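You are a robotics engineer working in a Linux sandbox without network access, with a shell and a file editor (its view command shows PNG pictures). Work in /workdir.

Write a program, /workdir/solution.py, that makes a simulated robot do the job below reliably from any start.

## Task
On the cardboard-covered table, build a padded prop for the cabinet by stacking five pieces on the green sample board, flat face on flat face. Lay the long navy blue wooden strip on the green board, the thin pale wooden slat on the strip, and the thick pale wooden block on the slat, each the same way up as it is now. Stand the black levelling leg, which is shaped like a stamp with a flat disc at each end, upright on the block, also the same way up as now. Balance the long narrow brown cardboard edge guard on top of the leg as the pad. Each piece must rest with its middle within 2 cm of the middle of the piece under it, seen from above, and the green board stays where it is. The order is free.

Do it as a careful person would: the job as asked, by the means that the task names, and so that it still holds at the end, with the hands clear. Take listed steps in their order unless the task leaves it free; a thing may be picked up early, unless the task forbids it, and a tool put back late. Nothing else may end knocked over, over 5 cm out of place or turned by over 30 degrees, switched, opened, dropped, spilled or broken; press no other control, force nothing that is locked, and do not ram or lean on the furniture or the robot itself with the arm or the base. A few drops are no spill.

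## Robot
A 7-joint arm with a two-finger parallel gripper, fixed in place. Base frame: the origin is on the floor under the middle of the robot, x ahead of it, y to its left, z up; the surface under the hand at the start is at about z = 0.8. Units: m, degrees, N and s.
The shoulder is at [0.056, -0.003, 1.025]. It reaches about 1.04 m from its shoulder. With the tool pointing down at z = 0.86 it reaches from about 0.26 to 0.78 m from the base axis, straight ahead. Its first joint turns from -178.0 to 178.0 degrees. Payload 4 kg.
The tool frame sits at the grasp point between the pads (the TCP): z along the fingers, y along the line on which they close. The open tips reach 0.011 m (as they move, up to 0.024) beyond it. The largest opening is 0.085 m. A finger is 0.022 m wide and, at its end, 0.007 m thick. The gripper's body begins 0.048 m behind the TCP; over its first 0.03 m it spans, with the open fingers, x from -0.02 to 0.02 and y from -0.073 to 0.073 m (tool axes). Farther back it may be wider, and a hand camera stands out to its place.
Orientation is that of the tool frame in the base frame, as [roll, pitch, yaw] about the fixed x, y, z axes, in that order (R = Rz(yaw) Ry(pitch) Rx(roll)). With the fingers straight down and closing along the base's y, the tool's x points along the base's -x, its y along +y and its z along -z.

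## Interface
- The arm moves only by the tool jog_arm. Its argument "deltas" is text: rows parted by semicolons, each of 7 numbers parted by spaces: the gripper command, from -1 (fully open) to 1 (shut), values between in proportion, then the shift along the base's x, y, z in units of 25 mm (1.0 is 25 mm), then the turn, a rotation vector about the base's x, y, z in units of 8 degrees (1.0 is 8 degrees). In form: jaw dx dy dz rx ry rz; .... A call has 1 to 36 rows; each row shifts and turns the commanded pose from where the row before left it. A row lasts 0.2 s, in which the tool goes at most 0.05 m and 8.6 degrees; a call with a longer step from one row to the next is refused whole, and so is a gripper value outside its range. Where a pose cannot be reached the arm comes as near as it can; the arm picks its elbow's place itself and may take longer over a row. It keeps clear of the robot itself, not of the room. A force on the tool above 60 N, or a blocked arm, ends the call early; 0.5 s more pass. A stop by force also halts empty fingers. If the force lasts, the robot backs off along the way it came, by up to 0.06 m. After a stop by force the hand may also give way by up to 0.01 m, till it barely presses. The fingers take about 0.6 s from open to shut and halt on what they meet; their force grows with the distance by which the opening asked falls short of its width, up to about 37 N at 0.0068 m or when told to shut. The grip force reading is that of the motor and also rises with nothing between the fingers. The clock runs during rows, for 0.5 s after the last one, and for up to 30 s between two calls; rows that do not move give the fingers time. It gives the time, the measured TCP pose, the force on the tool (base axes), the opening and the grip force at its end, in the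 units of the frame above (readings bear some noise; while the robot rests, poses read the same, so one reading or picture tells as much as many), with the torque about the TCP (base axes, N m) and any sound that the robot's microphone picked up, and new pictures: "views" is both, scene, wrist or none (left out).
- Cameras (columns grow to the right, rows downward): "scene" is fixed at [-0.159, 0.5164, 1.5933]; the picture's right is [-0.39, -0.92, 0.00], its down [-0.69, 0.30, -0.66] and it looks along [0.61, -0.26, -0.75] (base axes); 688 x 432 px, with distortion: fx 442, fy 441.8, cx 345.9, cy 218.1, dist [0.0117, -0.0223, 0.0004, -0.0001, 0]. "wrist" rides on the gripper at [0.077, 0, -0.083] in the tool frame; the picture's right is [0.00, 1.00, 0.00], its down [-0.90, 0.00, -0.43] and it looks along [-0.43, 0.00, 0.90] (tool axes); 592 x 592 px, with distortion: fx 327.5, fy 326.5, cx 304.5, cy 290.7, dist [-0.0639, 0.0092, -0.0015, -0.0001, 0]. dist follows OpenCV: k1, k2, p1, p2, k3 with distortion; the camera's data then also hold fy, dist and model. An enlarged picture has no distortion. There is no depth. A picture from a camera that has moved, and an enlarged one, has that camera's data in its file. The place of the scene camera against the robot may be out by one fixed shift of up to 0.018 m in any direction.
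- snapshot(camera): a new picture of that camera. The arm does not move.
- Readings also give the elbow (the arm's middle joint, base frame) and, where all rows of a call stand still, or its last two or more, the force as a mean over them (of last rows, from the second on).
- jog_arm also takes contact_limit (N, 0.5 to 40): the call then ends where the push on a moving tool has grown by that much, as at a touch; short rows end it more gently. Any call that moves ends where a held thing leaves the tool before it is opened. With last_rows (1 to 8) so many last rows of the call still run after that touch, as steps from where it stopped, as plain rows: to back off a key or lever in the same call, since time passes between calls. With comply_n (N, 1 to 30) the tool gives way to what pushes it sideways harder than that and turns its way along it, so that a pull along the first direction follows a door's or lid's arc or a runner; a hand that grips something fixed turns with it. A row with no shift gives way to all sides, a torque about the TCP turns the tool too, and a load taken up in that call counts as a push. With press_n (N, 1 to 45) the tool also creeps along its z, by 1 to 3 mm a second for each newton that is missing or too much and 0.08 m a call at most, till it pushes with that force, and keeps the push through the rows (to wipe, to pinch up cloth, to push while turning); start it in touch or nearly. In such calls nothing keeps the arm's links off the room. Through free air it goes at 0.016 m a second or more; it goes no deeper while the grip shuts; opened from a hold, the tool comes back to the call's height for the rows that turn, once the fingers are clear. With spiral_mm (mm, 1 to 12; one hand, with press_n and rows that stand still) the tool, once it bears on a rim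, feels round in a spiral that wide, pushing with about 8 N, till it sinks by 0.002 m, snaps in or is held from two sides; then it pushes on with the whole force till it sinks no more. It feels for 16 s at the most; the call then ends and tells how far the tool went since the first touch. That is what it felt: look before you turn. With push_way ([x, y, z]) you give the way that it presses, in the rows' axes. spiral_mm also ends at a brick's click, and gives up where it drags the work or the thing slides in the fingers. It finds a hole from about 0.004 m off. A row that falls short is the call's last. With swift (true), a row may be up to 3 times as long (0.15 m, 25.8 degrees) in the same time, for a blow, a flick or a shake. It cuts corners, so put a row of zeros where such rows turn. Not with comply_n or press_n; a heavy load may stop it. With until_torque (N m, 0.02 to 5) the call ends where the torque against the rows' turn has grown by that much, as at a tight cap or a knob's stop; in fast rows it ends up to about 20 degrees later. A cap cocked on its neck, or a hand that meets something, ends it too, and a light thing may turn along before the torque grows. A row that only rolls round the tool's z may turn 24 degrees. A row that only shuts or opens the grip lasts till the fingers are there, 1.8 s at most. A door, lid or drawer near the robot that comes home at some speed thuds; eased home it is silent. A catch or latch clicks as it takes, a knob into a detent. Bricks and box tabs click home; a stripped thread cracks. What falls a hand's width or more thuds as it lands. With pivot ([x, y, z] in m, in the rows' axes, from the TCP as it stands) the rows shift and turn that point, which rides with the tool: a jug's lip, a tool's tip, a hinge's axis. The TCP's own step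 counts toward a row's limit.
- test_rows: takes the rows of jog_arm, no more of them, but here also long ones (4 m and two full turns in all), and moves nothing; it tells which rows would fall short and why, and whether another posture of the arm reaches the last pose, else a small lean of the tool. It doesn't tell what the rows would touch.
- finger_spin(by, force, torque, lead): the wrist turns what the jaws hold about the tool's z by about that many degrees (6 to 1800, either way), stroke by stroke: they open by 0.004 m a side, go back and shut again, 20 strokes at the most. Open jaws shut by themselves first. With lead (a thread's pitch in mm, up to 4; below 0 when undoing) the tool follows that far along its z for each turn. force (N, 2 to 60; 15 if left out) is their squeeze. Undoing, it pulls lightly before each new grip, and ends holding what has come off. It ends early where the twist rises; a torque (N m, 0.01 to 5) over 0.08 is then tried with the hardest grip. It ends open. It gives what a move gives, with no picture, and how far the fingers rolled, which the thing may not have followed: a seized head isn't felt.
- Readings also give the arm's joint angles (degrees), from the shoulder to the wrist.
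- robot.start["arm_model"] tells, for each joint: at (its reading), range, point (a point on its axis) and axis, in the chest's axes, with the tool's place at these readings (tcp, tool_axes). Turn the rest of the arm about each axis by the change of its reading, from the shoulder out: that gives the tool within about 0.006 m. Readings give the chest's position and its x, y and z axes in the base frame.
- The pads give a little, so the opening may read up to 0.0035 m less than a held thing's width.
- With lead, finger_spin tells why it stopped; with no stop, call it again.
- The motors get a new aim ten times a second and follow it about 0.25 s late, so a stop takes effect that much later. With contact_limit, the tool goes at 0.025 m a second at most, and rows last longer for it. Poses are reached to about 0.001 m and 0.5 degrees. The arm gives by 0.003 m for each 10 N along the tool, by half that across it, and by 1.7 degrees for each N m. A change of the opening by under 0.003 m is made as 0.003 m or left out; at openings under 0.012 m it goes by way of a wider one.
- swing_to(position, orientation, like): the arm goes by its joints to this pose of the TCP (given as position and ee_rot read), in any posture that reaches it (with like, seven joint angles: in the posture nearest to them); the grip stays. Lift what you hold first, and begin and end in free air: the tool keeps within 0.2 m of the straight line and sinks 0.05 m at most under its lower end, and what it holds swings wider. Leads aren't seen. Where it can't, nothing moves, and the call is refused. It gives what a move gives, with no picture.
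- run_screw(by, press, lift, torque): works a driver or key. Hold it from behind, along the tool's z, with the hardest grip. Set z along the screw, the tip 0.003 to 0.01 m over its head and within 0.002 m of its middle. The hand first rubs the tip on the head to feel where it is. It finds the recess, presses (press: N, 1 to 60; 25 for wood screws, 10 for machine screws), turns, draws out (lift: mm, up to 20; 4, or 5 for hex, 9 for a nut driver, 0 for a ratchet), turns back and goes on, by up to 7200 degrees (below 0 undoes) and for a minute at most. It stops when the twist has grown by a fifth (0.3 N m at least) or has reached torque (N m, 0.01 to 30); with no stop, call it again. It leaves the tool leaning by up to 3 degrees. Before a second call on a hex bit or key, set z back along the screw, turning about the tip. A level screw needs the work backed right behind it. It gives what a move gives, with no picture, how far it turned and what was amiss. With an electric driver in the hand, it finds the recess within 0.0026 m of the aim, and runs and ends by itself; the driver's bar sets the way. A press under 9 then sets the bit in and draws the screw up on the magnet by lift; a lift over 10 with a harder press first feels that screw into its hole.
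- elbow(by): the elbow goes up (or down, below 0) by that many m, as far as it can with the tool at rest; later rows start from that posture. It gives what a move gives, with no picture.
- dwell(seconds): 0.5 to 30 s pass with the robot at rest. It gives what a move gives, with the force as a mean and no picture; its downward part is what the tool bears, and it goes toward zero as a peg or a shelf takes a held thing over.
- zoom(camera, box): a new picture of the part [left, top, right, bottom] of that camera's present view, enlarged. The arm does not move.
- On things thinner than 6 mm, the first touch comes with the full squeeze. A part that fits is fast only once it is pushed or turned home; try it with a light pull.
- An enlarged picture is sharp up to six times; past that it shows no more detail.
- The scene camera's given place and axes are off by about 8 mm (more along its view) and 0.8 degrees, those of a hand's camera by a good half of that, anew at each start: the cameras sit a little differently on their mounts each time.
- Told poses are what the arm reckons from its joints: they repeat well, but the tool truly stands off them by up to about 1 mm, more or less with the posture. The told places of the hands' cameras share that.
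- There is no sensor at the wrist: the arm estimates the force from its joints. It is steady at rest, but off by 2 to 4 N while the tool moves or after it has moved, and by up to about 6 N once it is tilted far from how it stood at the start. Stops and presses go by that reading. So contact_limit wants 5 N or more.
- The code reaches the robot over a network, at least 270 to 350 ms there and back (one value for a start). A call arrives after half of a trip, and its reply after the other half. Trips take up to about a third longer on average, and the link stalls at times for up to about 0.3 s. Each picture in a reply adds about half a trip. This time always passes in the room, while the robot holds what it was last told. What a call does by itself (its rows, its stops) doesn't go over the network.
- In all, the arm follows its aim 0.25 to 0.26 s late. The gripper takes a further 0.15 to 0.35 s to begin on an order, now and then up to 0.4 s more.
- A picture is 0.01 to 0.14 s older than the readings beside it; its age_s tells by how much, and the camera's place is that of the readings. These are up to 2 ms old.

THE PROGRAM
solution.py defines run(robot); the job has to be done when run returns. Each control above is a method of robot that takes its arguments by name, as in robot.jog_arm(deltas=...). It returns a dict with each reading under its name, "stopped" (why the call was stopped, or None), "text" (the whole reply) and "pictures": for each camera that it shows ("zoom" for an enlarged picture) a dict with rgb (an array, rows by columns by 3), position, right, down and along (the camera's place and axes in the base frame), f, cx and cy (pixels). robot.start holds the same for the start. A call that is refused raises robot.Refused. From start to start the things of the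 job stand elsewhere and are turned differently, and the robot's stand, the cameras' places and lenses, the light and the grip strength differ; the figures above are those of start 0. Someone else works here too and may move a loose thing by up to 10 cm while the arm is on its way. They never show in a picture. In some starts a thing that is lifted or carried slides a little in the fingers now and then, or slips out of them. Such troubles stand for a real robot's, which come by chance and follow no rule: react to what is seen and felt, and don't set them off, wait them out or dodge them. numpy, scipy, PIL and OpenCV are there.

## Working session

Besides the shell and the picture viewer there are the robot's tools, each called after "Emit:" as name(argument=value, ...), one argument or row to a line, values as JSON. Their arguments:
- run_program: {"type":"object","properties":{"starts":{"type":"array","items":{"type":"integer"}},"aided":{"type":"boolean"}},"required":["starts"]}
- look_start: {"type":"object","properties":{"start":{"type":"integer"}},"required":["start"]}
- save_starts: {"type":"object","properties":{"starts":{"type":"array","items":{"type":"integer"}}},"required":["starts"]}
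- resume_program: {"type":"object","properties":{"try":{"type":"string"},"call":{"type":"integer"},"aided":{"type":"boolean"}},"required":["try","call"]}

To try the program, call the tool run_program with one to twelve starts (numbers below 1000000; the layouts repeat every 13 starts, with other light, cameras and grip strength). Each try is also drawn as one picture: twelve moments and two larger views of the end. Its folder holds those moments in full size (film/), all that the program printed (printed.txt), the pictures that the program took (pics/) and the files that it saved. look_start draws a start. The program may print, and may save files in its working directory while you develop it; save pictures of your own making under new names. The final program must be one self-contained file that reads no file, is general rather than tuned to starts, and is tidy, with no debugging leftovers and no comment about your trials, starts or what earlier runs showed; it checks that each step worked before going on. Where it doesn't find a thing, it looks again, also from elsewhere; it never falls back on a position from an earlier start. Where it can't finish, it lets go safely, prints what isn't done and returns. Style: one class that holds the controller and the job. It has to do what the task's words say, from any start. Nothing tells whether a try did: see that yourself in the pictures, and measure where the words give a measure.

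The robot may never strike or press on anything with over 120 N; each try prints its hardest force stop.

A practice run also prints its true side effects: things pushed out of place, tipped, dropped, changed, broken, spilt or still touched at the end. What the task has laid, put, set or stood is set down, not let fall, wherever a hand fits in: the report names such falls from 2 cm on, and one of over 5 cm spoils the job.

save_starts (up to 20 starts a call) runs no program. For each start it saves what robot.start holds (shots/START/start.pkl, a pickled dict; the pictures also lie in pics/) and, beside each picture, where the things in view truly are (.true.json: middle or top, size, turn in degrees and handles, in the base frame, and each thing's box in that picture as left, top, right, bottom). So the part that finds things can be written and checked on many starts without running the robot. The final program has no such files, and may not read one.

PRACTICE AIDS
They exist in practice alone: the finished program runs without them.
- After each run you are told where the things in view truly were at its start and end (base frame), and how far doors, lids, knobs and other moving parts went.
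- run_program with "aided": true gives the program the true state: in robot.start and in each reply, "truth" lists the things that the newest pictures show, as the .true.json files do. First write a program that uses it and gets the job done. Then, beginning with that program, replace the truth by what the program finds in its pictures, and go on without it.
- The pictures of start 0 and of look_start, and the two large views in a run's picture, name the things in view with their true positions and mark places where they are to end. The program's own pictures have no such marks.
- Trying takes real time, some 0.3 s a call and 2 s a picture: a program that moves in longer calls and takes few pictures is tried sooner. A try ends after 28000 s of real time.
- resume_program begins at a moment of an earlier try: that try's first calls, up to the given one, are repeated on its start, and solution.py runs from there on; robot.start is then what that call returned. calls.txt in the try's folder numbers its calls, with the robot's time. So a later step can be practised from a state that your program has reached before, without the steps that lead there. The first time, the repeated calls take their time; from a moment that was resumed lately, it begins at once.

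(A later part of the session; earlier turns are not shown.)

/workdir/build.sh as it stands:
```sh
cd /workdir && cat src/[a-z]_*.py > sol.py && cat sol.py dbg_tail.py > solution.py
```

```bash
cd /workdir && sh build.sh && cp sol.py solution.py && python3 -c "import solution" && md5sum solution.py && cp sol.py final_candidate_1.py
```

```text
6bfc411b0ba26f73838e2227b4b68075  solution.py
```

Emit:
run_program(
  starts=[104,105,106,107,108,109,110,111,112,113,114,115],
  aided=false,
)

```text
start 104: the program ran to its end; ended at 278 s after 100 calls; force stops 0; side effects: none; picture: runs/019_start104/film.png
truly, at the start (base frame, m): filler offcut middle [0.561, 0.241, 0.809], turned -45.0 degrees; sage finish sample middle [0.397, 0.166, 0.806], turned 38.0 degrees; face frame rail middle [0.194, 0.456, 0.809], turned 45.0 degrees; corner block middle [0.537, 0.113, 0.83], turned -45.0 degrees; levelling leg middle [0.593, 0.54, 0.855], turned -126.0 degrees; cardboard edge guard middle [0.399, 0.435, 0.813], turned -77.0 degrees
truly, at the end (base frame, m): filler offcut middle [0.397, 0.167, 0.821], turned -52.0 degrees; sage finish sample middle [0.397, 0.166, 0.806], turned 38.0 degrees; face frame rail middle [0.397, 0.166, 0.84], turned 38.0 degrees; corner block middle [0.398, 0.167, 0.88], turned -52.0 degrees; levelling leg middle [0.398, 0.165, 0.961], turned -41.0 degrees; cardboard edge guard middle [0.398, 0.164, 1.025], turned -83.0 degrees
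truly, parts that move: compact drill direction switch slides from 0 (shut) to 8 (open) mm: 0 at the start, 0 to 0 on the way, 0 at the end; impact driver trigger slides from 0 (shut) to 8 (open) mm: -0 at the start, -0 to -0 on the way, -0 at the end; impact driver direction switch slides from 0 (shut) to 8 (open) mm: 0 at the start, 0 to 0 on the way, 0 at the end; compact drill trigger slides from 0 (shut) to 8 (open) mm: -0 at the start, -0 to -0 on the way, -0 at the end
Looking again: the guard slipped out of the fingers.
The prop is built.

start 105: the program ran to its end; ended at 294 s after 101 calls; force stops 0; side effects: none; picture: runs/019_start105/film.png
truly, at the start (base frame, m): filler offcut middle [0.63, 0.299, 0.809], turned -45.0 degrees; sage finish sample middle [0.344, 0.287, 0.806], turned -154.0 degrees; face frame rail middle [0.23, 0.492, 0.809], turned 45.0 degrees; corner block middle [0.57, 0.181, 0.83], turned -45.0 degrees; levelling leg middle [0.53, 0.666, 0.855], turned -33.0 degrees; cardboard edge guard middle [0.435, 0.47, 0.813], turned -77.0 degrees
truly, at the end (base frame, m): filler offcut middle [0.344, 0.288, 0.821], turned -64.0 degrees; sage finish sample middle [0.344, 0.287, 0.806], turned -154.0 degrees; face frame rail middle [0.343, 0.288, 0.84], turned 26.0 degrees; corner block middle [0.344, 0.287, 0.88], turned -63.0 degrees; levelling leg middle [0.344, 0.288, 0.961], turned -5.0 degrees; cardboard edge guard middle [0.344, 0.289, 1.025], turned -78.0 degrees
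truly, parts that move: impact driver trigger slides from 0 (shut) to 8 (open) mm: -0 at the start, -0 to -0 on the way, -0 at the end; near hanging rail screw slides from 0 (shut) to 8 (open) mm: 0 at the start, 0 to 0 on the way, 0 at the end
Looking again: the leg is not where it was.
The prop is built.

start 106: the program ran to its end; ended at 425 s after 141 calls; force stops 0; side effects: none; picture: runs/019_start106/film.png
truly, at the start (base frame, m): filler offcut middle [0.633, 0.258, 0.809], turned -45.0 degrees; sage finish sample middle [0.472, 0.086, 0.806], turned -38.0 degrees; face frame rail middle [0.23, 0.421, 0.809], turned 45.0 degrees; corner block middle [0.613, 0.155, 0.83], turned -45.0 degrees; levelling leg middle [0.604, 0.499, 0.855], turned 137.0 degrees; cardboard edge guard middle [0.435, 0.4, 0.813], turned -77.0 degrees
truly, at the end (base frame, m): filler offcut middle [0.472, 0.086, 0.821], turned -128.0 degrees; sage finish sample middle [0.472, 0.086, 0.806], turned -38.0 degrees; face frame rail middle [0.473, 0.086, 0.84], turned -38.0 degrees; corner block middle [0.472, 0.085, 0.88], turned -128.0 degrees; levelling leg middle [0.47, 0.086, 0.961], turned 41.0 degrees; cardboard edge guard middle [0.471, 0.087, 1.025], turned 5.0 degrees; compact drill direction switch middle [0.528, -0.287, 0.951], slid to 0.0 (shut 0.0, open 0.008)
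truly, parts that move: compact drill direction switch slides from 0 (shut) to 8 (open) mm: 0 at the start, 0 to 0 on the way, 0 at the end; compact drill trigger slides from 0 (shut) to 8 (open) mm: -0 at the start, -0 to -0 on the way, -0 at the end; impact driver direction switch slides from 0 (shut) to 8 (open) mm: 0 at the start, 0 to 0 on the way, 0 at the end; impact driver trigger slides from 0 (shut) to 8 (open) mm: -0 at the start, -0 to -0 on the way, -0 at the end
Looking again: the block slipped out of the fingers.
Looking again: the block slipped out of the fingers.
The prop is built.

start 107: the program ran to its end; ended at 288 s after 102 calls; force stops 0; side effects: none; picture: runs/019_start107/film.png
truly, at the start (base frame, m): filler offcut middle [0.574, 0.362, 0.809], turned -45.0 degrees; sage finish sample middle [0.436, 0.254, 0.806], turned 127.0 degrees; face frame rail middle [0.194, 0.527, 0.809], turned 45.0 degrees; corner block middle [0.537, 0.184, 0.83], turned -45.0 degrees; levelling leg middle [0.496, 0.662, 0.855], turned 155.0 degrees; cardboard edge guard middle [0.399, 0.506, 0.813], turned -77.0 degrees
truly, at the end (base frame, m): filler offcut middle [0.436, 0.254, 0.821], turned 36.0 degrees; sage finish sample middle [0.436, 0.254, 0.806], turned 127.0 degrees; face frame rail middle [0.437, 0.253, 0.84], turned 127.0 degrees; corner block middle [0.437, 0.255, 0.88], turned -144.0 degrees; levelling leg middle [0.437, 0.253, 0.961], turned -153.0 degrees; cardboard edge guard middle [0.436, 0.255, 1.025], turned -84.0 degrees
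truly, parts that move: compact drill direction switch slides from 0 (shut) to 8 (open) mm: 0 at the start, 0 to 0 on the way, 0 at the end; compact drill trigger slides from 0 (shut) to 8 (open) mm: -0 at the start, -0 to -0 on the way, -0 at the end; impact driver direction switch slides from 0 (shut) to 8 (open) mm: 0 at the start, 0 to 0 on the way, 0 at the end; impact driver trigger slides from 0 (shut) to 8 (open) mm: -0 at the start, -0 to -0 on the way, -0 at the end
The prop is built.

start 108: the program ran to its end; ended at 284 s after 93 calls; force stops 0; side effects: none; picture: runs/019_start108/film.png
truly, at the start (base frame, m): filler offcut middle [0.614, 0.272, 0.809], turned -45.0 degrees; sage finish sample middle [0.34, 0.213, 0.806], turned 128.0 degrees; face frame rail middle [0.194, 0.456, 0.809], turned 45.0 degrees; corner block middle [0.496, 0.261, 0.83], turned -45.0 degrees; levelling leg middle [0.587, 0.514, 0.855], turned 42.0 degrees; cardboard edge guard middle [0.399, 0.435, 0.813], turned -77.0 degrees; compact drill direction switch middle [0.492, -0.252, 0.951], slid to 0.0 (shut 0.0, open 0.008); compact drill middle [0.463, -0.287, 0.93], turned -135.0 degrees; compact drill trigger middle [0.478, -0.271, 0.94], slid to -0.0 (shut 0.0, open 0.008); battery pack middle [0.495, -0.254, 0.822], turned -135.0 degrees
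truly, at the end (base frame, m): filler offcut middle [0.339, 0.212, 0.821], turned 37.0 degrees; sage finish sample middle [0.34, 0.213, 0.806], turned 128.0 degrees; face frame rail middle [0.338, 0.212, 0.84], turned 128.0 degrees; corner block middle [0.339, 0.212, 0.88], turned 38.0 degrees; levelling leg middle [0.339, 0.212, 0.961], turned -28.0 degrees; cardboard edge guard middle [0.34, 0.212, 1.025], turned -82.0 degrees
truly, parts that move: compact drill direction switch slides from 0 (shut) to 8 (open) mm: 0 at the start, 0 to 0 on the way, 0 at the end; compact drill trigger slides from 0 (shut) to 8 (open) mm: -0 at the start, -0 to -0 on the way, -0 at the end; near hanging rail screw slides from 0 (shut) to 8 (open) mm: 0 at the start, 0 to 0 on the way, 0 at the end; impact driver trigger slides from 0 (shut) to 8 (open) mm: -0 at the start, -0 to -0 on the way, -0 at the end; impact driver direction switch slides from 0 (shut) to 8 (open) mm: 0 at the start, 0 to 0 on the way, 0 at the end
Looking again: the leg is not where it was.
The prop is built.

start 109: the program ran to its end; ended at 236 s after 85 calls; force stops 0; side effects: none; picture: runs/019_start109/film.png
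truly, at the start (base frame, m): filler offcut middle [0.629, 0.335, 0.809], turned -45.0 degrees; sage finish sample middle [0.326, 0.302, 0.806], turned 25.0 degrees; face frame rail middle [0.23, 0.492, 0.809], turned 45.0 degrees; corner block middle [0.527, 0.123, 0.83], turned -45.0 degrees; levelling leg middle [0.593, 0.574, 0.855], turned 151.0 degrees; cardboard edge guard middle [0.435, 0.47, 0.813], turned -77.0 degrees; compact drill direction switch middle [0.528, -0.216, 0.951], slid to 0.0 (shut 0.0, open 0.008)
truly, at the end (base frame, m): filler offcut middle [0.328, 0.305, 0.821], turned -66.0 degrees; sage finish sample middle [0.326, 0.302, 0.806], turned 25.0 degrees; face frame rail middle [0.327, 0.305, 0.84], turned 24.0 degrees; corner block middle [0.328, 0.303, 0.88], turned -66.0 degrees; levelling leg middle [0.332, 0.301, 0.961], turned -141.0 degrees; cardboard edge guard middle [0.328, 0.301, 1.025], turned -82.0 degrees
truly, parts that move: compact drill direction switch slides from 0 (shut) to 8 (open) mm: 0 at the start, 0 to 0 on the way, 0 at the end
The prop is built.

start 110: the program ran to its end; ended at 362 s after 115 calls; force stops 0; side effects: none; picture: runs/019_start110/film.png
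truly, at the start (base frame, m): filler offcut middle [0.76, 0.053, 0.809], turned -45.0 degrees; sage finish sample middle [0.571, -0.074, 0.806], turned -60.0 degrees; face frame rail middle [0.336, 0.244, 0.809], turned 45.0 degrees; corner block middle [0.7, -0.004, 0.83], turned -45.0 degrees; levelling leg middle [0.618, 0.4, 0.855], turned 179.0 degrees; cardboard edge guard middle [0.541, 0.223, 0.813], turned -77.0 degrees; small hardware box middle [0.302, 0.441, 0.849], turned -63.0 degrees; small hardware box middle [0.471, 0.491, 0.847], turned -23.0 degrees
truly, at the end (base frame, m): filler offcut middle [0.57, -0.077, 0.821], turned 30.0 degrees; sage finish sample middle [0.571, -0.074, 0.806], turned -60.0 degrees; face frame rail middle [0.571, -0.078, 0.84], turned 120.0 degrees; corner block middle [0.572, -0.079, 0.88], turned 30.0 degrees; levelling leg middle [0.573, -0.081, 0.961], turned 170.0 degrees; cardboard edge guard middle [0.574, -0.079, 1.025], turned -118.0 degrees
truly, parts that move: compact drill direction switch slides from 0 (shut) to 8 (open) mm: 0 at the start, 0 to 0 on the way, 0 at the end; compact drill trigger slides from 0 (shut) to 8 (open) mm: -0 at the start, -0 to -0 on the way, -0 at the end; impact driver trigger slides from 0 (shut) to 8 (open) mm: -0 at the start, -0 to -0 on the way, -0 at the end; impact driver direction switch slides from 0 (shut) to 8 (open) mm: 0 at the start, 0 to 0 on the way, 0 at the end
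Looking again: the leg is not where it was.
The prop is built.

start 111: the program ran to its end; ended at 274 s after 95 calls; force stops 0; side effects: none; picture: runs/019_start111/film.png
truly, at the start (base frame, m): filler offcut middle [0.588, 0.276, 0.809], turned -45.0 degrees; sage finish sample middle [0.312, 0.292, 0.806], turned 132.0 degrees; face frame rail middle [0.194, 0.456, 0.809], turned 45.0 degrees; corner block middle [0.538, 0.172, 0.83], turned -45.0 degrees; levelling leg middle [0.511, 0.593, 0.855], turned -19.0 degrees; cardboard edge guard middle [0.399, 0.435, 0.813], turned -77.0 degrees
truly, at the end (base frame, m): filler offcut middle [0.312, 0.292, 0.821], turned -93.0 degrees; sage finish sample middle [0.312, 0.292, 0.806], turned 132.0 degrees; face frame rail middle [0.312, 0.292, 0.84], turned -3.0 degrees; corner block middle [0.312, 0.291, 0.88], turned -93.0 degrees; levelling leg middle [0.312, 0.292, 0.961], turned 52.0 degrees; cardboard edge guard middle [0.311, 0.291, 1.025], turned -78.0 degrees
truly, parts that move: near hanging rail screw slides from 0 (shut) to 8 (open) mm: 0 at the start, 0 to 0 on the way, 0 at the end; impact driver trigger slides from 0 (shut) to 8 (open) mm: -0 at the start, -0 to -0 on the way, -0 at the end; impact driver direction switch slides from 0 (shut) to 8 (open) mm: 0 at the start, 0 to 0 on the way, 0 at the end
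The prop is built.

start 112: the program ran to its end; ended at 799 s after 313 calls; force stops 0; side effects: none; picture: runs/019_start112/film.png
truly, at the start (base frame, m): filler offcut middle [0.619, 0.336, 0.809], turned -45.0 degrees; sage finish sample middle [0.327, 0.296, 0.806], turned -47.0 degrees; face frame rail middle [0.194, 0.527, 0.809], turned 45.0 degrees; corner block middle [0.453, 0.173, 0.83], turned -45.0 degrees; levelling leg middle [0.586, 0.603, 0.855], turned 167.0 degrees; cardboard edge guard middle [0.399, 0.506, 0.813], turned -77.0 degrees; small hardware box middle [0.16, 0.724, 0.849], turned -63.0 degrees
truly, at the end (base frame, m): filler offcut middle [0.328, 0.296, 0.821], turned 42.0 degrees; sage finish sample middle [0.327, 0.296, 0.806], turned -47.0 degrees; face frame rail middle [0.435, 0.165, 0.809], turned 144.0 degrees; corner block middle [0.199, 0.419, 0.83], turned 42.0 degrees; levelling leg middle [0.309, 0.502, 0.851], turned -63.0 degrees; cardboard edge guard middle [0.536, 0.296, 0.813], turned -58.0 degrees
truly, parts that move: impact driver trigger slides from 0 (shut) to 8 (open) mm: -0 at the start, -0 to -0 on the way, -0 at the end; impact driver direction switch slides from 0 (shut) to 8 (open) mm: 0 at the start, 0 to 0 on the way, 0 at the end; near hanging rail screw slides from 0 (shut) to 8 (open) mm: 0 at the start, 0 to 0 on the way, 0 at the end; compact drill direction switch slides from 0 (shut) to 8 (open) mm: 0 at the start, 0 to 0 on the way, 0 at the end
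Looking again: the strip is not where it was.
Looking again: the strip is not where it was.
Looking again: the strip is not where it was.
Looking again: the strip is not where it was.
Looking again: the strip is not where it was.
Looking again: the strip is not where it was.
Looking again: the strip is not where it was.
Looking again: the strip is not where it was.
Looking again: the strip is not where it was.
Looking again: the strip is not where it was.
Looking again: the strip is not where it was.
Looking again: the strip is not where it was.
Looking again: the strip is not where it was.
Looking again: the strip is not where it was.
Looking again: the strip is not where it was.
Not done: the strip is not on the board; the slat is not on the strip; the block is not on the slat; the leg is not on the block; the guard is not on the leg.

start 113: the program ran to its end; ended at 381 s after 127 calls; force stops 0; side effects: none; picture: runs/019_start113/film.png
truly, at the start (base frame, m): filler offcut middle [0.619, 0.265, 0.809], turned -45.0 degrees; sage finish sample middle [0.359, 0.209, 0.806], turned 96.0 degrees; face frame rail middle [0.194, 0.456, 0.809], turned 45.0 degrees; corner block middle [0.486, 0.135, 0.83], turned -45.0 degrees; levelling leg middle [0.48, 0.616, 0.855], turned -164.0 degrees; cardboard edge guard middle [0.418, 0.393, 0.813], turned -77.0 degrees; compact drill middle [0.463, -0.287, 0.93], turned -135.0 degrees; impact driver trigger middle [0.714, 0.022, 0.832], slid to -0.0 (shut 0.0, open 0.008); impact driver direction switch middle [0.719, -0.004, 0.835], slid to 0.0 (shut 0.0, open 0.008); impact driver middle [0.711, 0.045, 0.832], turned 125.0 degrees
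truly, at the end (base frame, m): filler offcut middle [0.36, 0.21, 0.821], turned -84.0 degrees; sage finish sample middle [0.359, 0.209, 0.806], turned 96.0 degrees; face frame rail middle [0.36, 0.211, 0.84], turned 6.0 degrees; corner block middle [0.36, 0.21, 0.88], turned -84.0 degrees; levelling leg middle [0.359, 0.21, 0.961], turned 29.0 degrees; cardboard edge guard middle [0.358, 0.21, 1.025], turned -83.0 degrees
truly, parts that move: impact driver trigger slides from 0 (shut) to 8 (open) mm: -0 at the start, -0 to -0 on the way, -0 at the end; impact driver direction switch slides from 0 (shut) to 8 (open) mm: 0 at the start, 0 to 0 on the way, 0 at the end; compact drill direction switch slides from 0 (shut) to 8 (open) mm: 0 at the start, 0 to 0 on the way, 0 at the end
Looking again: the leg slipped out of the fingers.
The prop is built.

start 114: the program ran to its end; ended at 281 s after 93 calls; force stops 0; side effects: none; picture: runs/019_start114/film.png
truly, at the start (base frame, m): filler offcut middle [0.604, 0.36, 0.809], turned -45.0 degrees; sage finish sample middle [0.387, 0.258, 0.806], turned 120.0 degrees; face frame rail middle [0.194, 0.527, 0.809], turned 45.0 degrees; corner block middle [0.498, 0.168, 0.83], turned -45.0 degrees; levelling leg middle [0.479, 0.646, 0.855], turned 158.0 degrees; cardboard edge guard middle [0.423, 0.497, 0.813], turned -77.0 degrees; small hardware box middle [0.16, 0.724, 0.849], turned -63.0 degrees
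truly, at the end (base frame, m): filler offcut middle [0.387, 0.257, 0.821], turned 30.0 degrees; sage finish sample middle [0.387, 0.258, 0.806], turned 120.0 degrees; face frame rail middle [0.387, 0.256, 0.84], turned 120.0 degrees; corner block middle [0.387, 0.257, 0.88], turned 30.0 degrees; levelling leg middle [0.386, 0.256, 0.961], turned -111.0 degrees; cardboard edge guard middle [0.385, 0.256, 1.025], turned -74.0 degrees
truly, parts that move: impact driver trigger slides from 0 (shut) to 8 (open) mm: -0 at the start, -0 to -0 on the way, -0 at the end; impact driver direction switch slides from 0 (shut) to 8 (open) mm: 0 at the start, 0 to 0 on the way, 0 at the end; compact drill direction switch slides from 0 (shut) to 8 (open) mm: 0 at the start, 0 to 0 on the way, 0 at the end; compact drill trigger slides from 0 (shut) to 8 (open) mm: -0 at the start, -0 to -0 on the way, -0 at the end
The prop is built.

start 115: the program ran to its end; ended at 305 s after 110 calls; force stops 0; side effects: none; picture: runs/019_start115/film.png
truly, at the start (base frame, m): filler offcut middle [0.654, 0.301, 0.809], turned -45.0 degrees; sage finish sample middle [0.377, 0.269, 0.806], turned -10.0 degrees; face frame rail middle [0.23, 0.492, 0.809], turned 45.0 degrees; corner block middle [0.617, 0.214, 0.83], turned -45.0 degrees; levelling leg middle [0.555, 0.592, 0.855], turned 166.0 degrees; cardboard edge guard middle [0.473, 0.446, 0.813], turned -77.0 degrees; compact drill direction switch middle [0.528, -0.216, 0.951], slid to 0.0 (shut 0.0, open 0.008); compact drill middle [0.498, -0.252, 0.93], turned -135.0 degrees; compact drill trigger middle [0.513, -0.236, 0.94], slid to -0.0 (shut 0.0, open 0.008); battery pack middle [0.53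, -0.219, 0.822], turned -135.0 degrees; impact driver trigger middle [0.749, 0.057, 0.832], slid to -0.0 (shut 0.0, open 0.008); impact driver direction switch middle [0.754, 0.031, 0.835], slid to 0.0 (shut 0.0, open 0.008); impact driver middle [0.746, 0.08, 0.832], turned 125.0 degrees
truly, at the end (base frame, m): filler offcut middle [0.379, 0.269, 0.821], turned -100.0 degrees; sage finish sample middle [0.378, 0.269, 0.806], turned -10.0 degrees; face frame rail middle [0.379, 0.269, 0.84], turned -10.0 degrees; corner block middle [0.379, 0.268, 0.88], turned -100.0 degrees; levelling leg middle [0.38, 0.269, 0.961], turned 168.0 degrees; cardboard edge guard middle [0.38, 0.271, 1.025], turned -70.0 degrees
truly, parts that move: compact drill direction switch slides from 0 (shut) to 8 (open) mm: 0 at the start, 0 to 0 on the way, 0 at the end; compact drill trigger slides from 0 (shut) to 8 (open) mm: -0 at the start, -0 to -0 on the way, -0 at the end; impact driver trigger slides from 0 (shut) to 8 (open) mm: -0 at the start, -0 to -0 on the way, -0 at the end; impact driver direction switch slides from 0 (shut) to 8 (open) mm: 0 at the start, 0 to 0 on the way, 0 at the end; near hanging rail screw slides from 0 (shut) to 8 (open) mm: 0 at the start, 0 to 0 on the way, 0 at the end
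Looking again: the leg is not where it was.
The prop is built.
```

View /workdir/runs/019_start112/film.png

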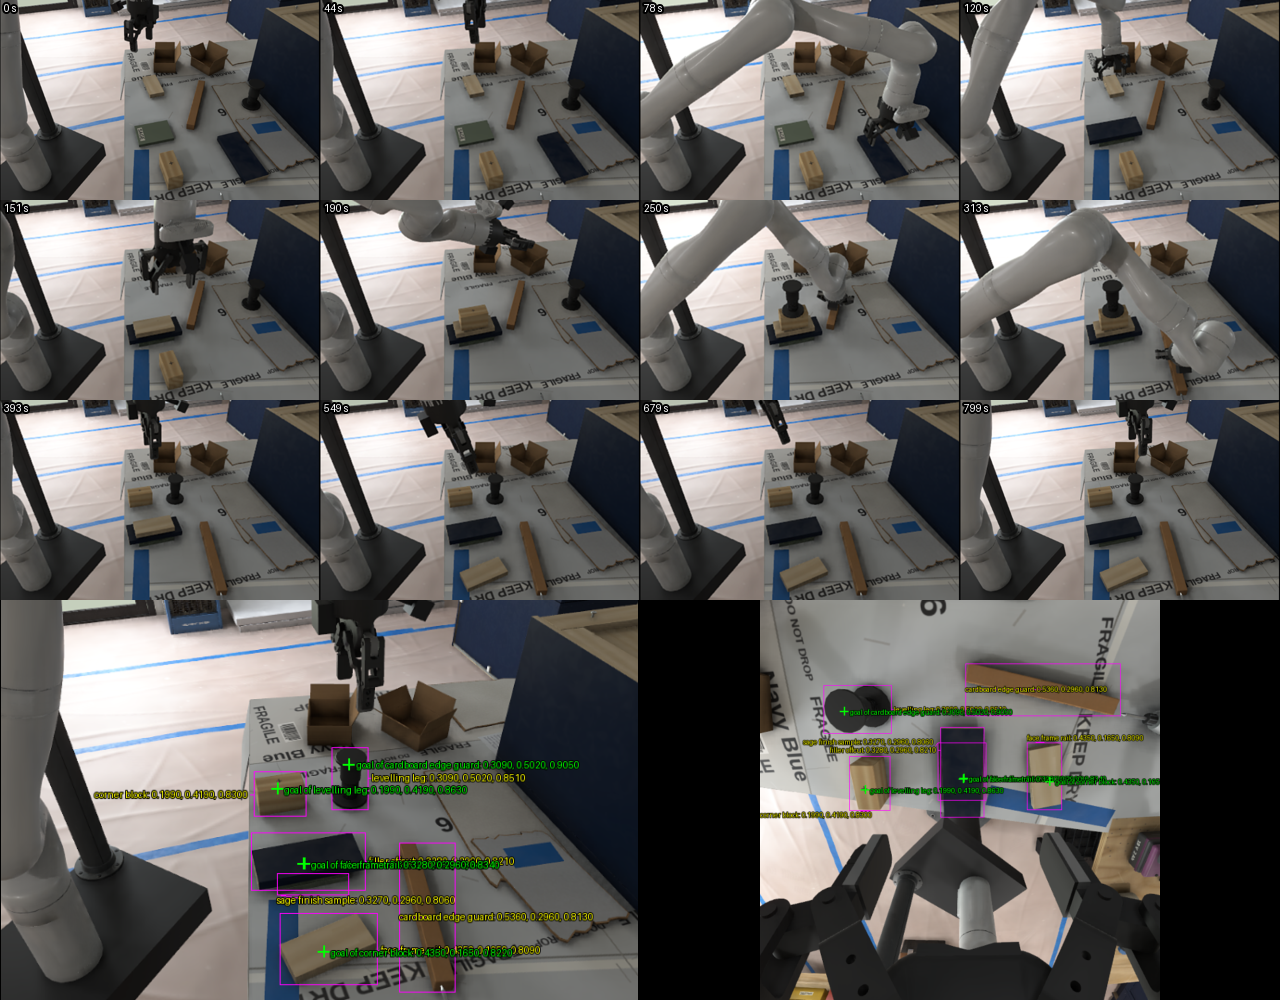

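```bash
cd /workdir && ls runs/019_start112 runs/019_start112/pics | head -80 && sed -n 1,70p runs/019_start112/calls.txt | cut -c1-170
```

```text
runs/019_start112:
calls.txt
film
film.png
pics
printed.txt
solution.py

runs/019_start112/pics:
000_scene.json
000_scene.png
000_wrist.json
000_wrist.png
005_wrist.json
005_wrist.png
006_wrist.json
006_wrist.png
007_wrist.json
007_wrist.png
009_wrist.json
009_wrist.png
010_wrist.json
010_wrist.png
012_wrist.json
012_wrist.png
015_wrist.json
015_wrist.png
016_wrist.json
016_wrist.png
017_wrist.json
017_wrist.png
019_wrist.json
019_wrist.png
020_wrist.json
020_wrist.png
022_wrist.json
022_wrist.png
026_wrist.json
026_wrist.png
027_wrist.json
027_wrist.png
029_wrist.json
029_wrist.png
033_wrist.json
033_wrist.png
034_wrist.json
034_wrist.png
035_wrist.json
035_wrist.png
041_wrist.json
041_wrist.png
047_wrist.json
047_wrist.png
048_wrist.json
048_wrist.png
049_wrist.json
049_wrist.png
053_wrist.json
053_wrist.png
055_wrist.json
055_wrist.png
056_wrist.json
056_wrist.png
061_wrist.json
061_wrist.png
067_wrist.json
067_wrist.png
068_wrist.json
068_wrist.png
069_wrist.json
069_wrist.png
073_wrist.json
073_wrist.png
074_wrist.json
074_wrist.png
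075_wrist.json
075_wrist.png
080_wrist.json
080_wrist.png
086_wrist.json
1 2.3 s jog_arm
2 4.1 s jog_arm
3 6.1 s swing_to
4 7.5 s jog_arm
5 10.6 s jog_arm
6 15.6 s jog_arm
7 18.2 s jog_arm
8 21.1 s jog_arm
9 26.1 s jog_arm
10 43.9 s swing_to
11 45.3 s jog_arm
12 48.5 s jog_arm
13 53.5 s jog_arm
14 56.4 s jog_arm
15 59.4 s jog_arm
16 64.4 s jog_arm
17 72.3 s swing_to
18 73.5 s jog_arm
19 76.7 s jog_arm
20 78.2 s jog_arm
21 79.8 s jog_arm
22 81.2 s jog_arm
23 84.4 s jog_arm
24 86.5 s jog_arm
25 88.1 s jog_arm
26 93.0 s jog_arm
27 94.4 s jog_arm
28 100.5 s jog_arm
29 102.1 s jog_arm
30 103.9 s jog_arm
31 106.8 s jog_arm
32 113.3 s swing_to
33 114.5 s jog_arm
34 117.3 s jog_arm
35 118.7 s jog_arm
36 120.4 s jog_arm
37 121.8 s jog_arm
38 124.8 s jog_arm
39 127.1 s jog_arm
40 129.0 s jog_arm
41 133.8 s jog_arm
42 135.2 s jog_arm
43 139.8 s jog_arm
44 141.4 s jog_arm
45 143.2 s jog_arm
46 145.9 s jog_arm
47 149.8 s swing_to
48 151.4 s jog_arm
49 154.0 s jog_arm
50 155.4 s jog_arm
51 157.1 s jog_arm
52 158.5 s jog_arm
53 161.5 s jog_arm
54 163.6 s jog_arm
55 165.7 s jog_arm
56 170.5 s jog_arm
57 171.9 s jog_arm
58 177.0 s jog_arm
59 178.8 s jog_arm
60 180.6 s jog_arm
61 183.5 s jog_arm
62 190.3 s swing_to
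63 191.9 s jog_arm
64 195.2 s jog_arm
65 196.8 s jog_arm
66 198.2 s jog_arm
67 202.2 s jog_arm
68 204.2 s jog_arm
69 206.7 s jog_arm
70 210.9 s jog_arm
```

```bash
cd /workdir && sh build.sh && cat cut.sh anom.py && sed -n 70,130p runs/019_start112/calls.txt | tr '\n' ';'
```

```text
# cut.sh run from to : trace lines between two call numbers, shortened
awk -v a=$2 -v b=$3 '$1==a&&$2~/[a-z]/{p=1} $1==b&&$2~/[a-z]/{p=0} p' runs/$1/trace.txt | sed -e 's/np.float64//g' -e 's/the force on the tool changed.*/touch/' -e 's/; the commanded.*//' -e 's/, / /g' -e 's/  */ /g' | cut -c1-200
import sys,re
for d in sys.argv[1:]:
    out=[]; n=0
    for l in open(d+'/trace.txt'):
        w=l.split()
        if w[0].isdigit(): n=w[0]
        if 'REFUSED' in l or 'blocked' in l or 'reach' in l or 'heard' in l or 'PRINT Look' in l: out.append(f'{n}: '+re.sub(r'\[.*\]','',l).strip()[:130])
        elif w[0].startswith('held') and (w[0]!='held1' or w[1]!='True' or max(map(abs,map(float,re.search(r'moved \[(.*?)\]',l).group(1).split())))>3.5): out.append(f'{n}: '+re.sub(r'at \[.*?\]','',' '.join(w)))
        elif w[0]=='fit1' and float(w[2][1:5])<0.5: out.append(f'{n}: '+re.sub(r'at \[.*?\]','',' '.join(w)))
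        elif 'pick/set_opening' in l and 'PIC' in l and 0.02<float(w[-3])<0.03: out.append(f'guard grip {w[-3]} {w[-2]}')
        elif w[0].isdigit() and w[1]=='pick' and 'stopped' in l: out.append(f'{n}: pick touch')
    print(d); [print('   ',o) for o in out]
70 210.9 s jog_arm;71 212.3 s jog_arm;72 217.0 s jog_arm;73 219.2 s jog_arm;74 221.0 s jog_arm;75 223.3 s jog_arm;76 235.6 s swing_to;77 237.4 s jog_arm;78 240.4 s jog_arm;79 241.9 s jog_arm;80 243.5 s jog_arm;81 244.9 s jog_arm;82 247.9 s jog_arm;83 249.5 s jog_arm;84 252.7 s jog_arm;85 255.8 s jog_arm;86 257.3 s jog_arm;87 261.6 s jog_arm;88 263.5 s jog_arm;89 265.3 s jog_arm;90 272.7 s swing_to;91 274.1 s jog_arm;92 277.3 s jog_arm;93 279.7 s jog_arm;94 284.7 s swing_to;95 286.5 s jog_arm;96 289.1 s jog_arm;97 290.6 s jog_arm;98 292.2 s jog_arm;99 293.6 s jog_arm;100 296.8 s jog_arm;101 298.6 s jog_arm;102 300.2 s jog_arm;103 303.2 s jog_arm;104 306.3 s jog_arm;105 310.9 s jog_arm;106 312.5 s jog_arm;107 314.3 s jog_arm;108 317.9 s jog_arm;109 321.6 s swing_to;110 323.2 s jog_arm;111 325.4 s jog_arm;112 327.0 s jog_arm;113 328.4 s jog_arm;114 332.6 s jog_arm;115 334.8 s jog_arm;116 336.4 s jog_arm;117 339.8 s jog_arm;118 342.1 s jog_arm;119 347.0 s jog_arm;120 348.8 s jog_arm;121 350.6 s jog_arm;122 353.9 s jog_arm;123 360.4 s swing_to;124 362.1 s jog_arm;125 364.3 s jog_arm;126 365.7 s jog_arm;127 367.3 s jog_arm;128 368.8 s jog_arm;129 372.0 s jog_arm;130 374.1 s jog_arm;
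```

Emit:
run_program(
  starts=[112],
  aided=true,
)

```text
start 112: the program ran to its end; ended at 688 s after 280 calls; force stops 0; side effects: none; picture: runs/020_start112/film.png
truly, at the start (base frame, m): filler offcut middle [0.619, 0.336, 0.809], turned -45.0 degrees; sage finish sample middle [0.327, 0.296, 0.806], turned -47.0 degrees; face frame rail middle [0.194, 0.527, 0.809], turned 45.0 degrees; corner block middle [0.453, 0.173, 0.83], turned -45.0 degrees; levelling leg middle [0.586, 0.603, 0.855], turned 167.0 degrees; cardboard edge guard middle [0.399, 0.506, 0.813], turned -77.0 degrees; small hardware box middle [0.16, 0.724, 0.849], turned -63.0 degrees
truly, at the end (base frame, m): filler offcut middle [0.328, 0.296, 0.821], turned 42.0 degrees; sage finish sample middle [0.327, 0.296, 0.806], turned -47.0 degrees; face frame rail middle [0.194, 0.527, 0.809], turned 45.0 degrees; corner block middle [0.453, 0.173, 0.83], turned -45.0 degrees; levelling leg middle [0.586, 0.603, 0.855], turned 167.0 degrees; cardboard edge guard middle [0.399, 0.506, 0.813], turned -77.0 degrees
truly, parts that move: impact driver trigger slides from 0 (shut) to 8 (open) mm: -0 at the start, -0 to -0 on the way, -0 at the end; impact driver direction switch slides from 0 (shut) to 8 (open) mm: 0 at the start, 0 to 0 on the way, 0 at the end; compact drill direction switch slides from 0 (shut) to 8 (open) mm: 0 at the start, 0 to 0 on the way, 0 at the end
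30 park strip
36 Looking again: the strip is not where it was.
42 park strip
47 Looking again: the strip is not where it was.
53 park strip
58 Looking again: the strip is not where it was.
64 park strip
69 Looking again: the strip is not where it was.
75 park strip
80 Looking again: the strip is not where it was.
86 park strip
91 Looking again: the strip is not where it was.
97 park strip
102 Looking again: the strip is not where it was.
108 park strip
113 Looking again: the strip is not where it was.
119 park strip
124 Looking again: the strip is not where it was.
130 park strip
135 Looking again: the strip is not where it was.
141 park strip
146 Looking again: the strip is not where it was.
152 park strip
157 Looking again: the strip is not where it was.
163 park strip
168 Looking again: the strip is not where it was.
174 park strip
179 Looking again: the strip is not where it was.
185 park strip
190 Looking again: the strip is not where it was.
196 park strip
201 Looking again: the strip is not where it was.
207 park strip
212 Looking again: the strip is not where it was.
218 park strip
223 Looking again: the strip is not where it was.
229 park strip
234 Looking again: the strip is not where it was.
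240 park strip
245 Looking again: the strip is not where it was.
251 park strip
256 Looking again: the strip is not where it was.
262 park strip
267 Looking again: the strip is not where it was.
273 park strip
278 Looking again: the strip is not where it was.
280 Not done: the slat is not on the strip; the block is not on the slat; the leg is not on the block; the guard is not on the leg.
calls 281 real 1373 gaps [3, 270, 440, 450, 211]
```

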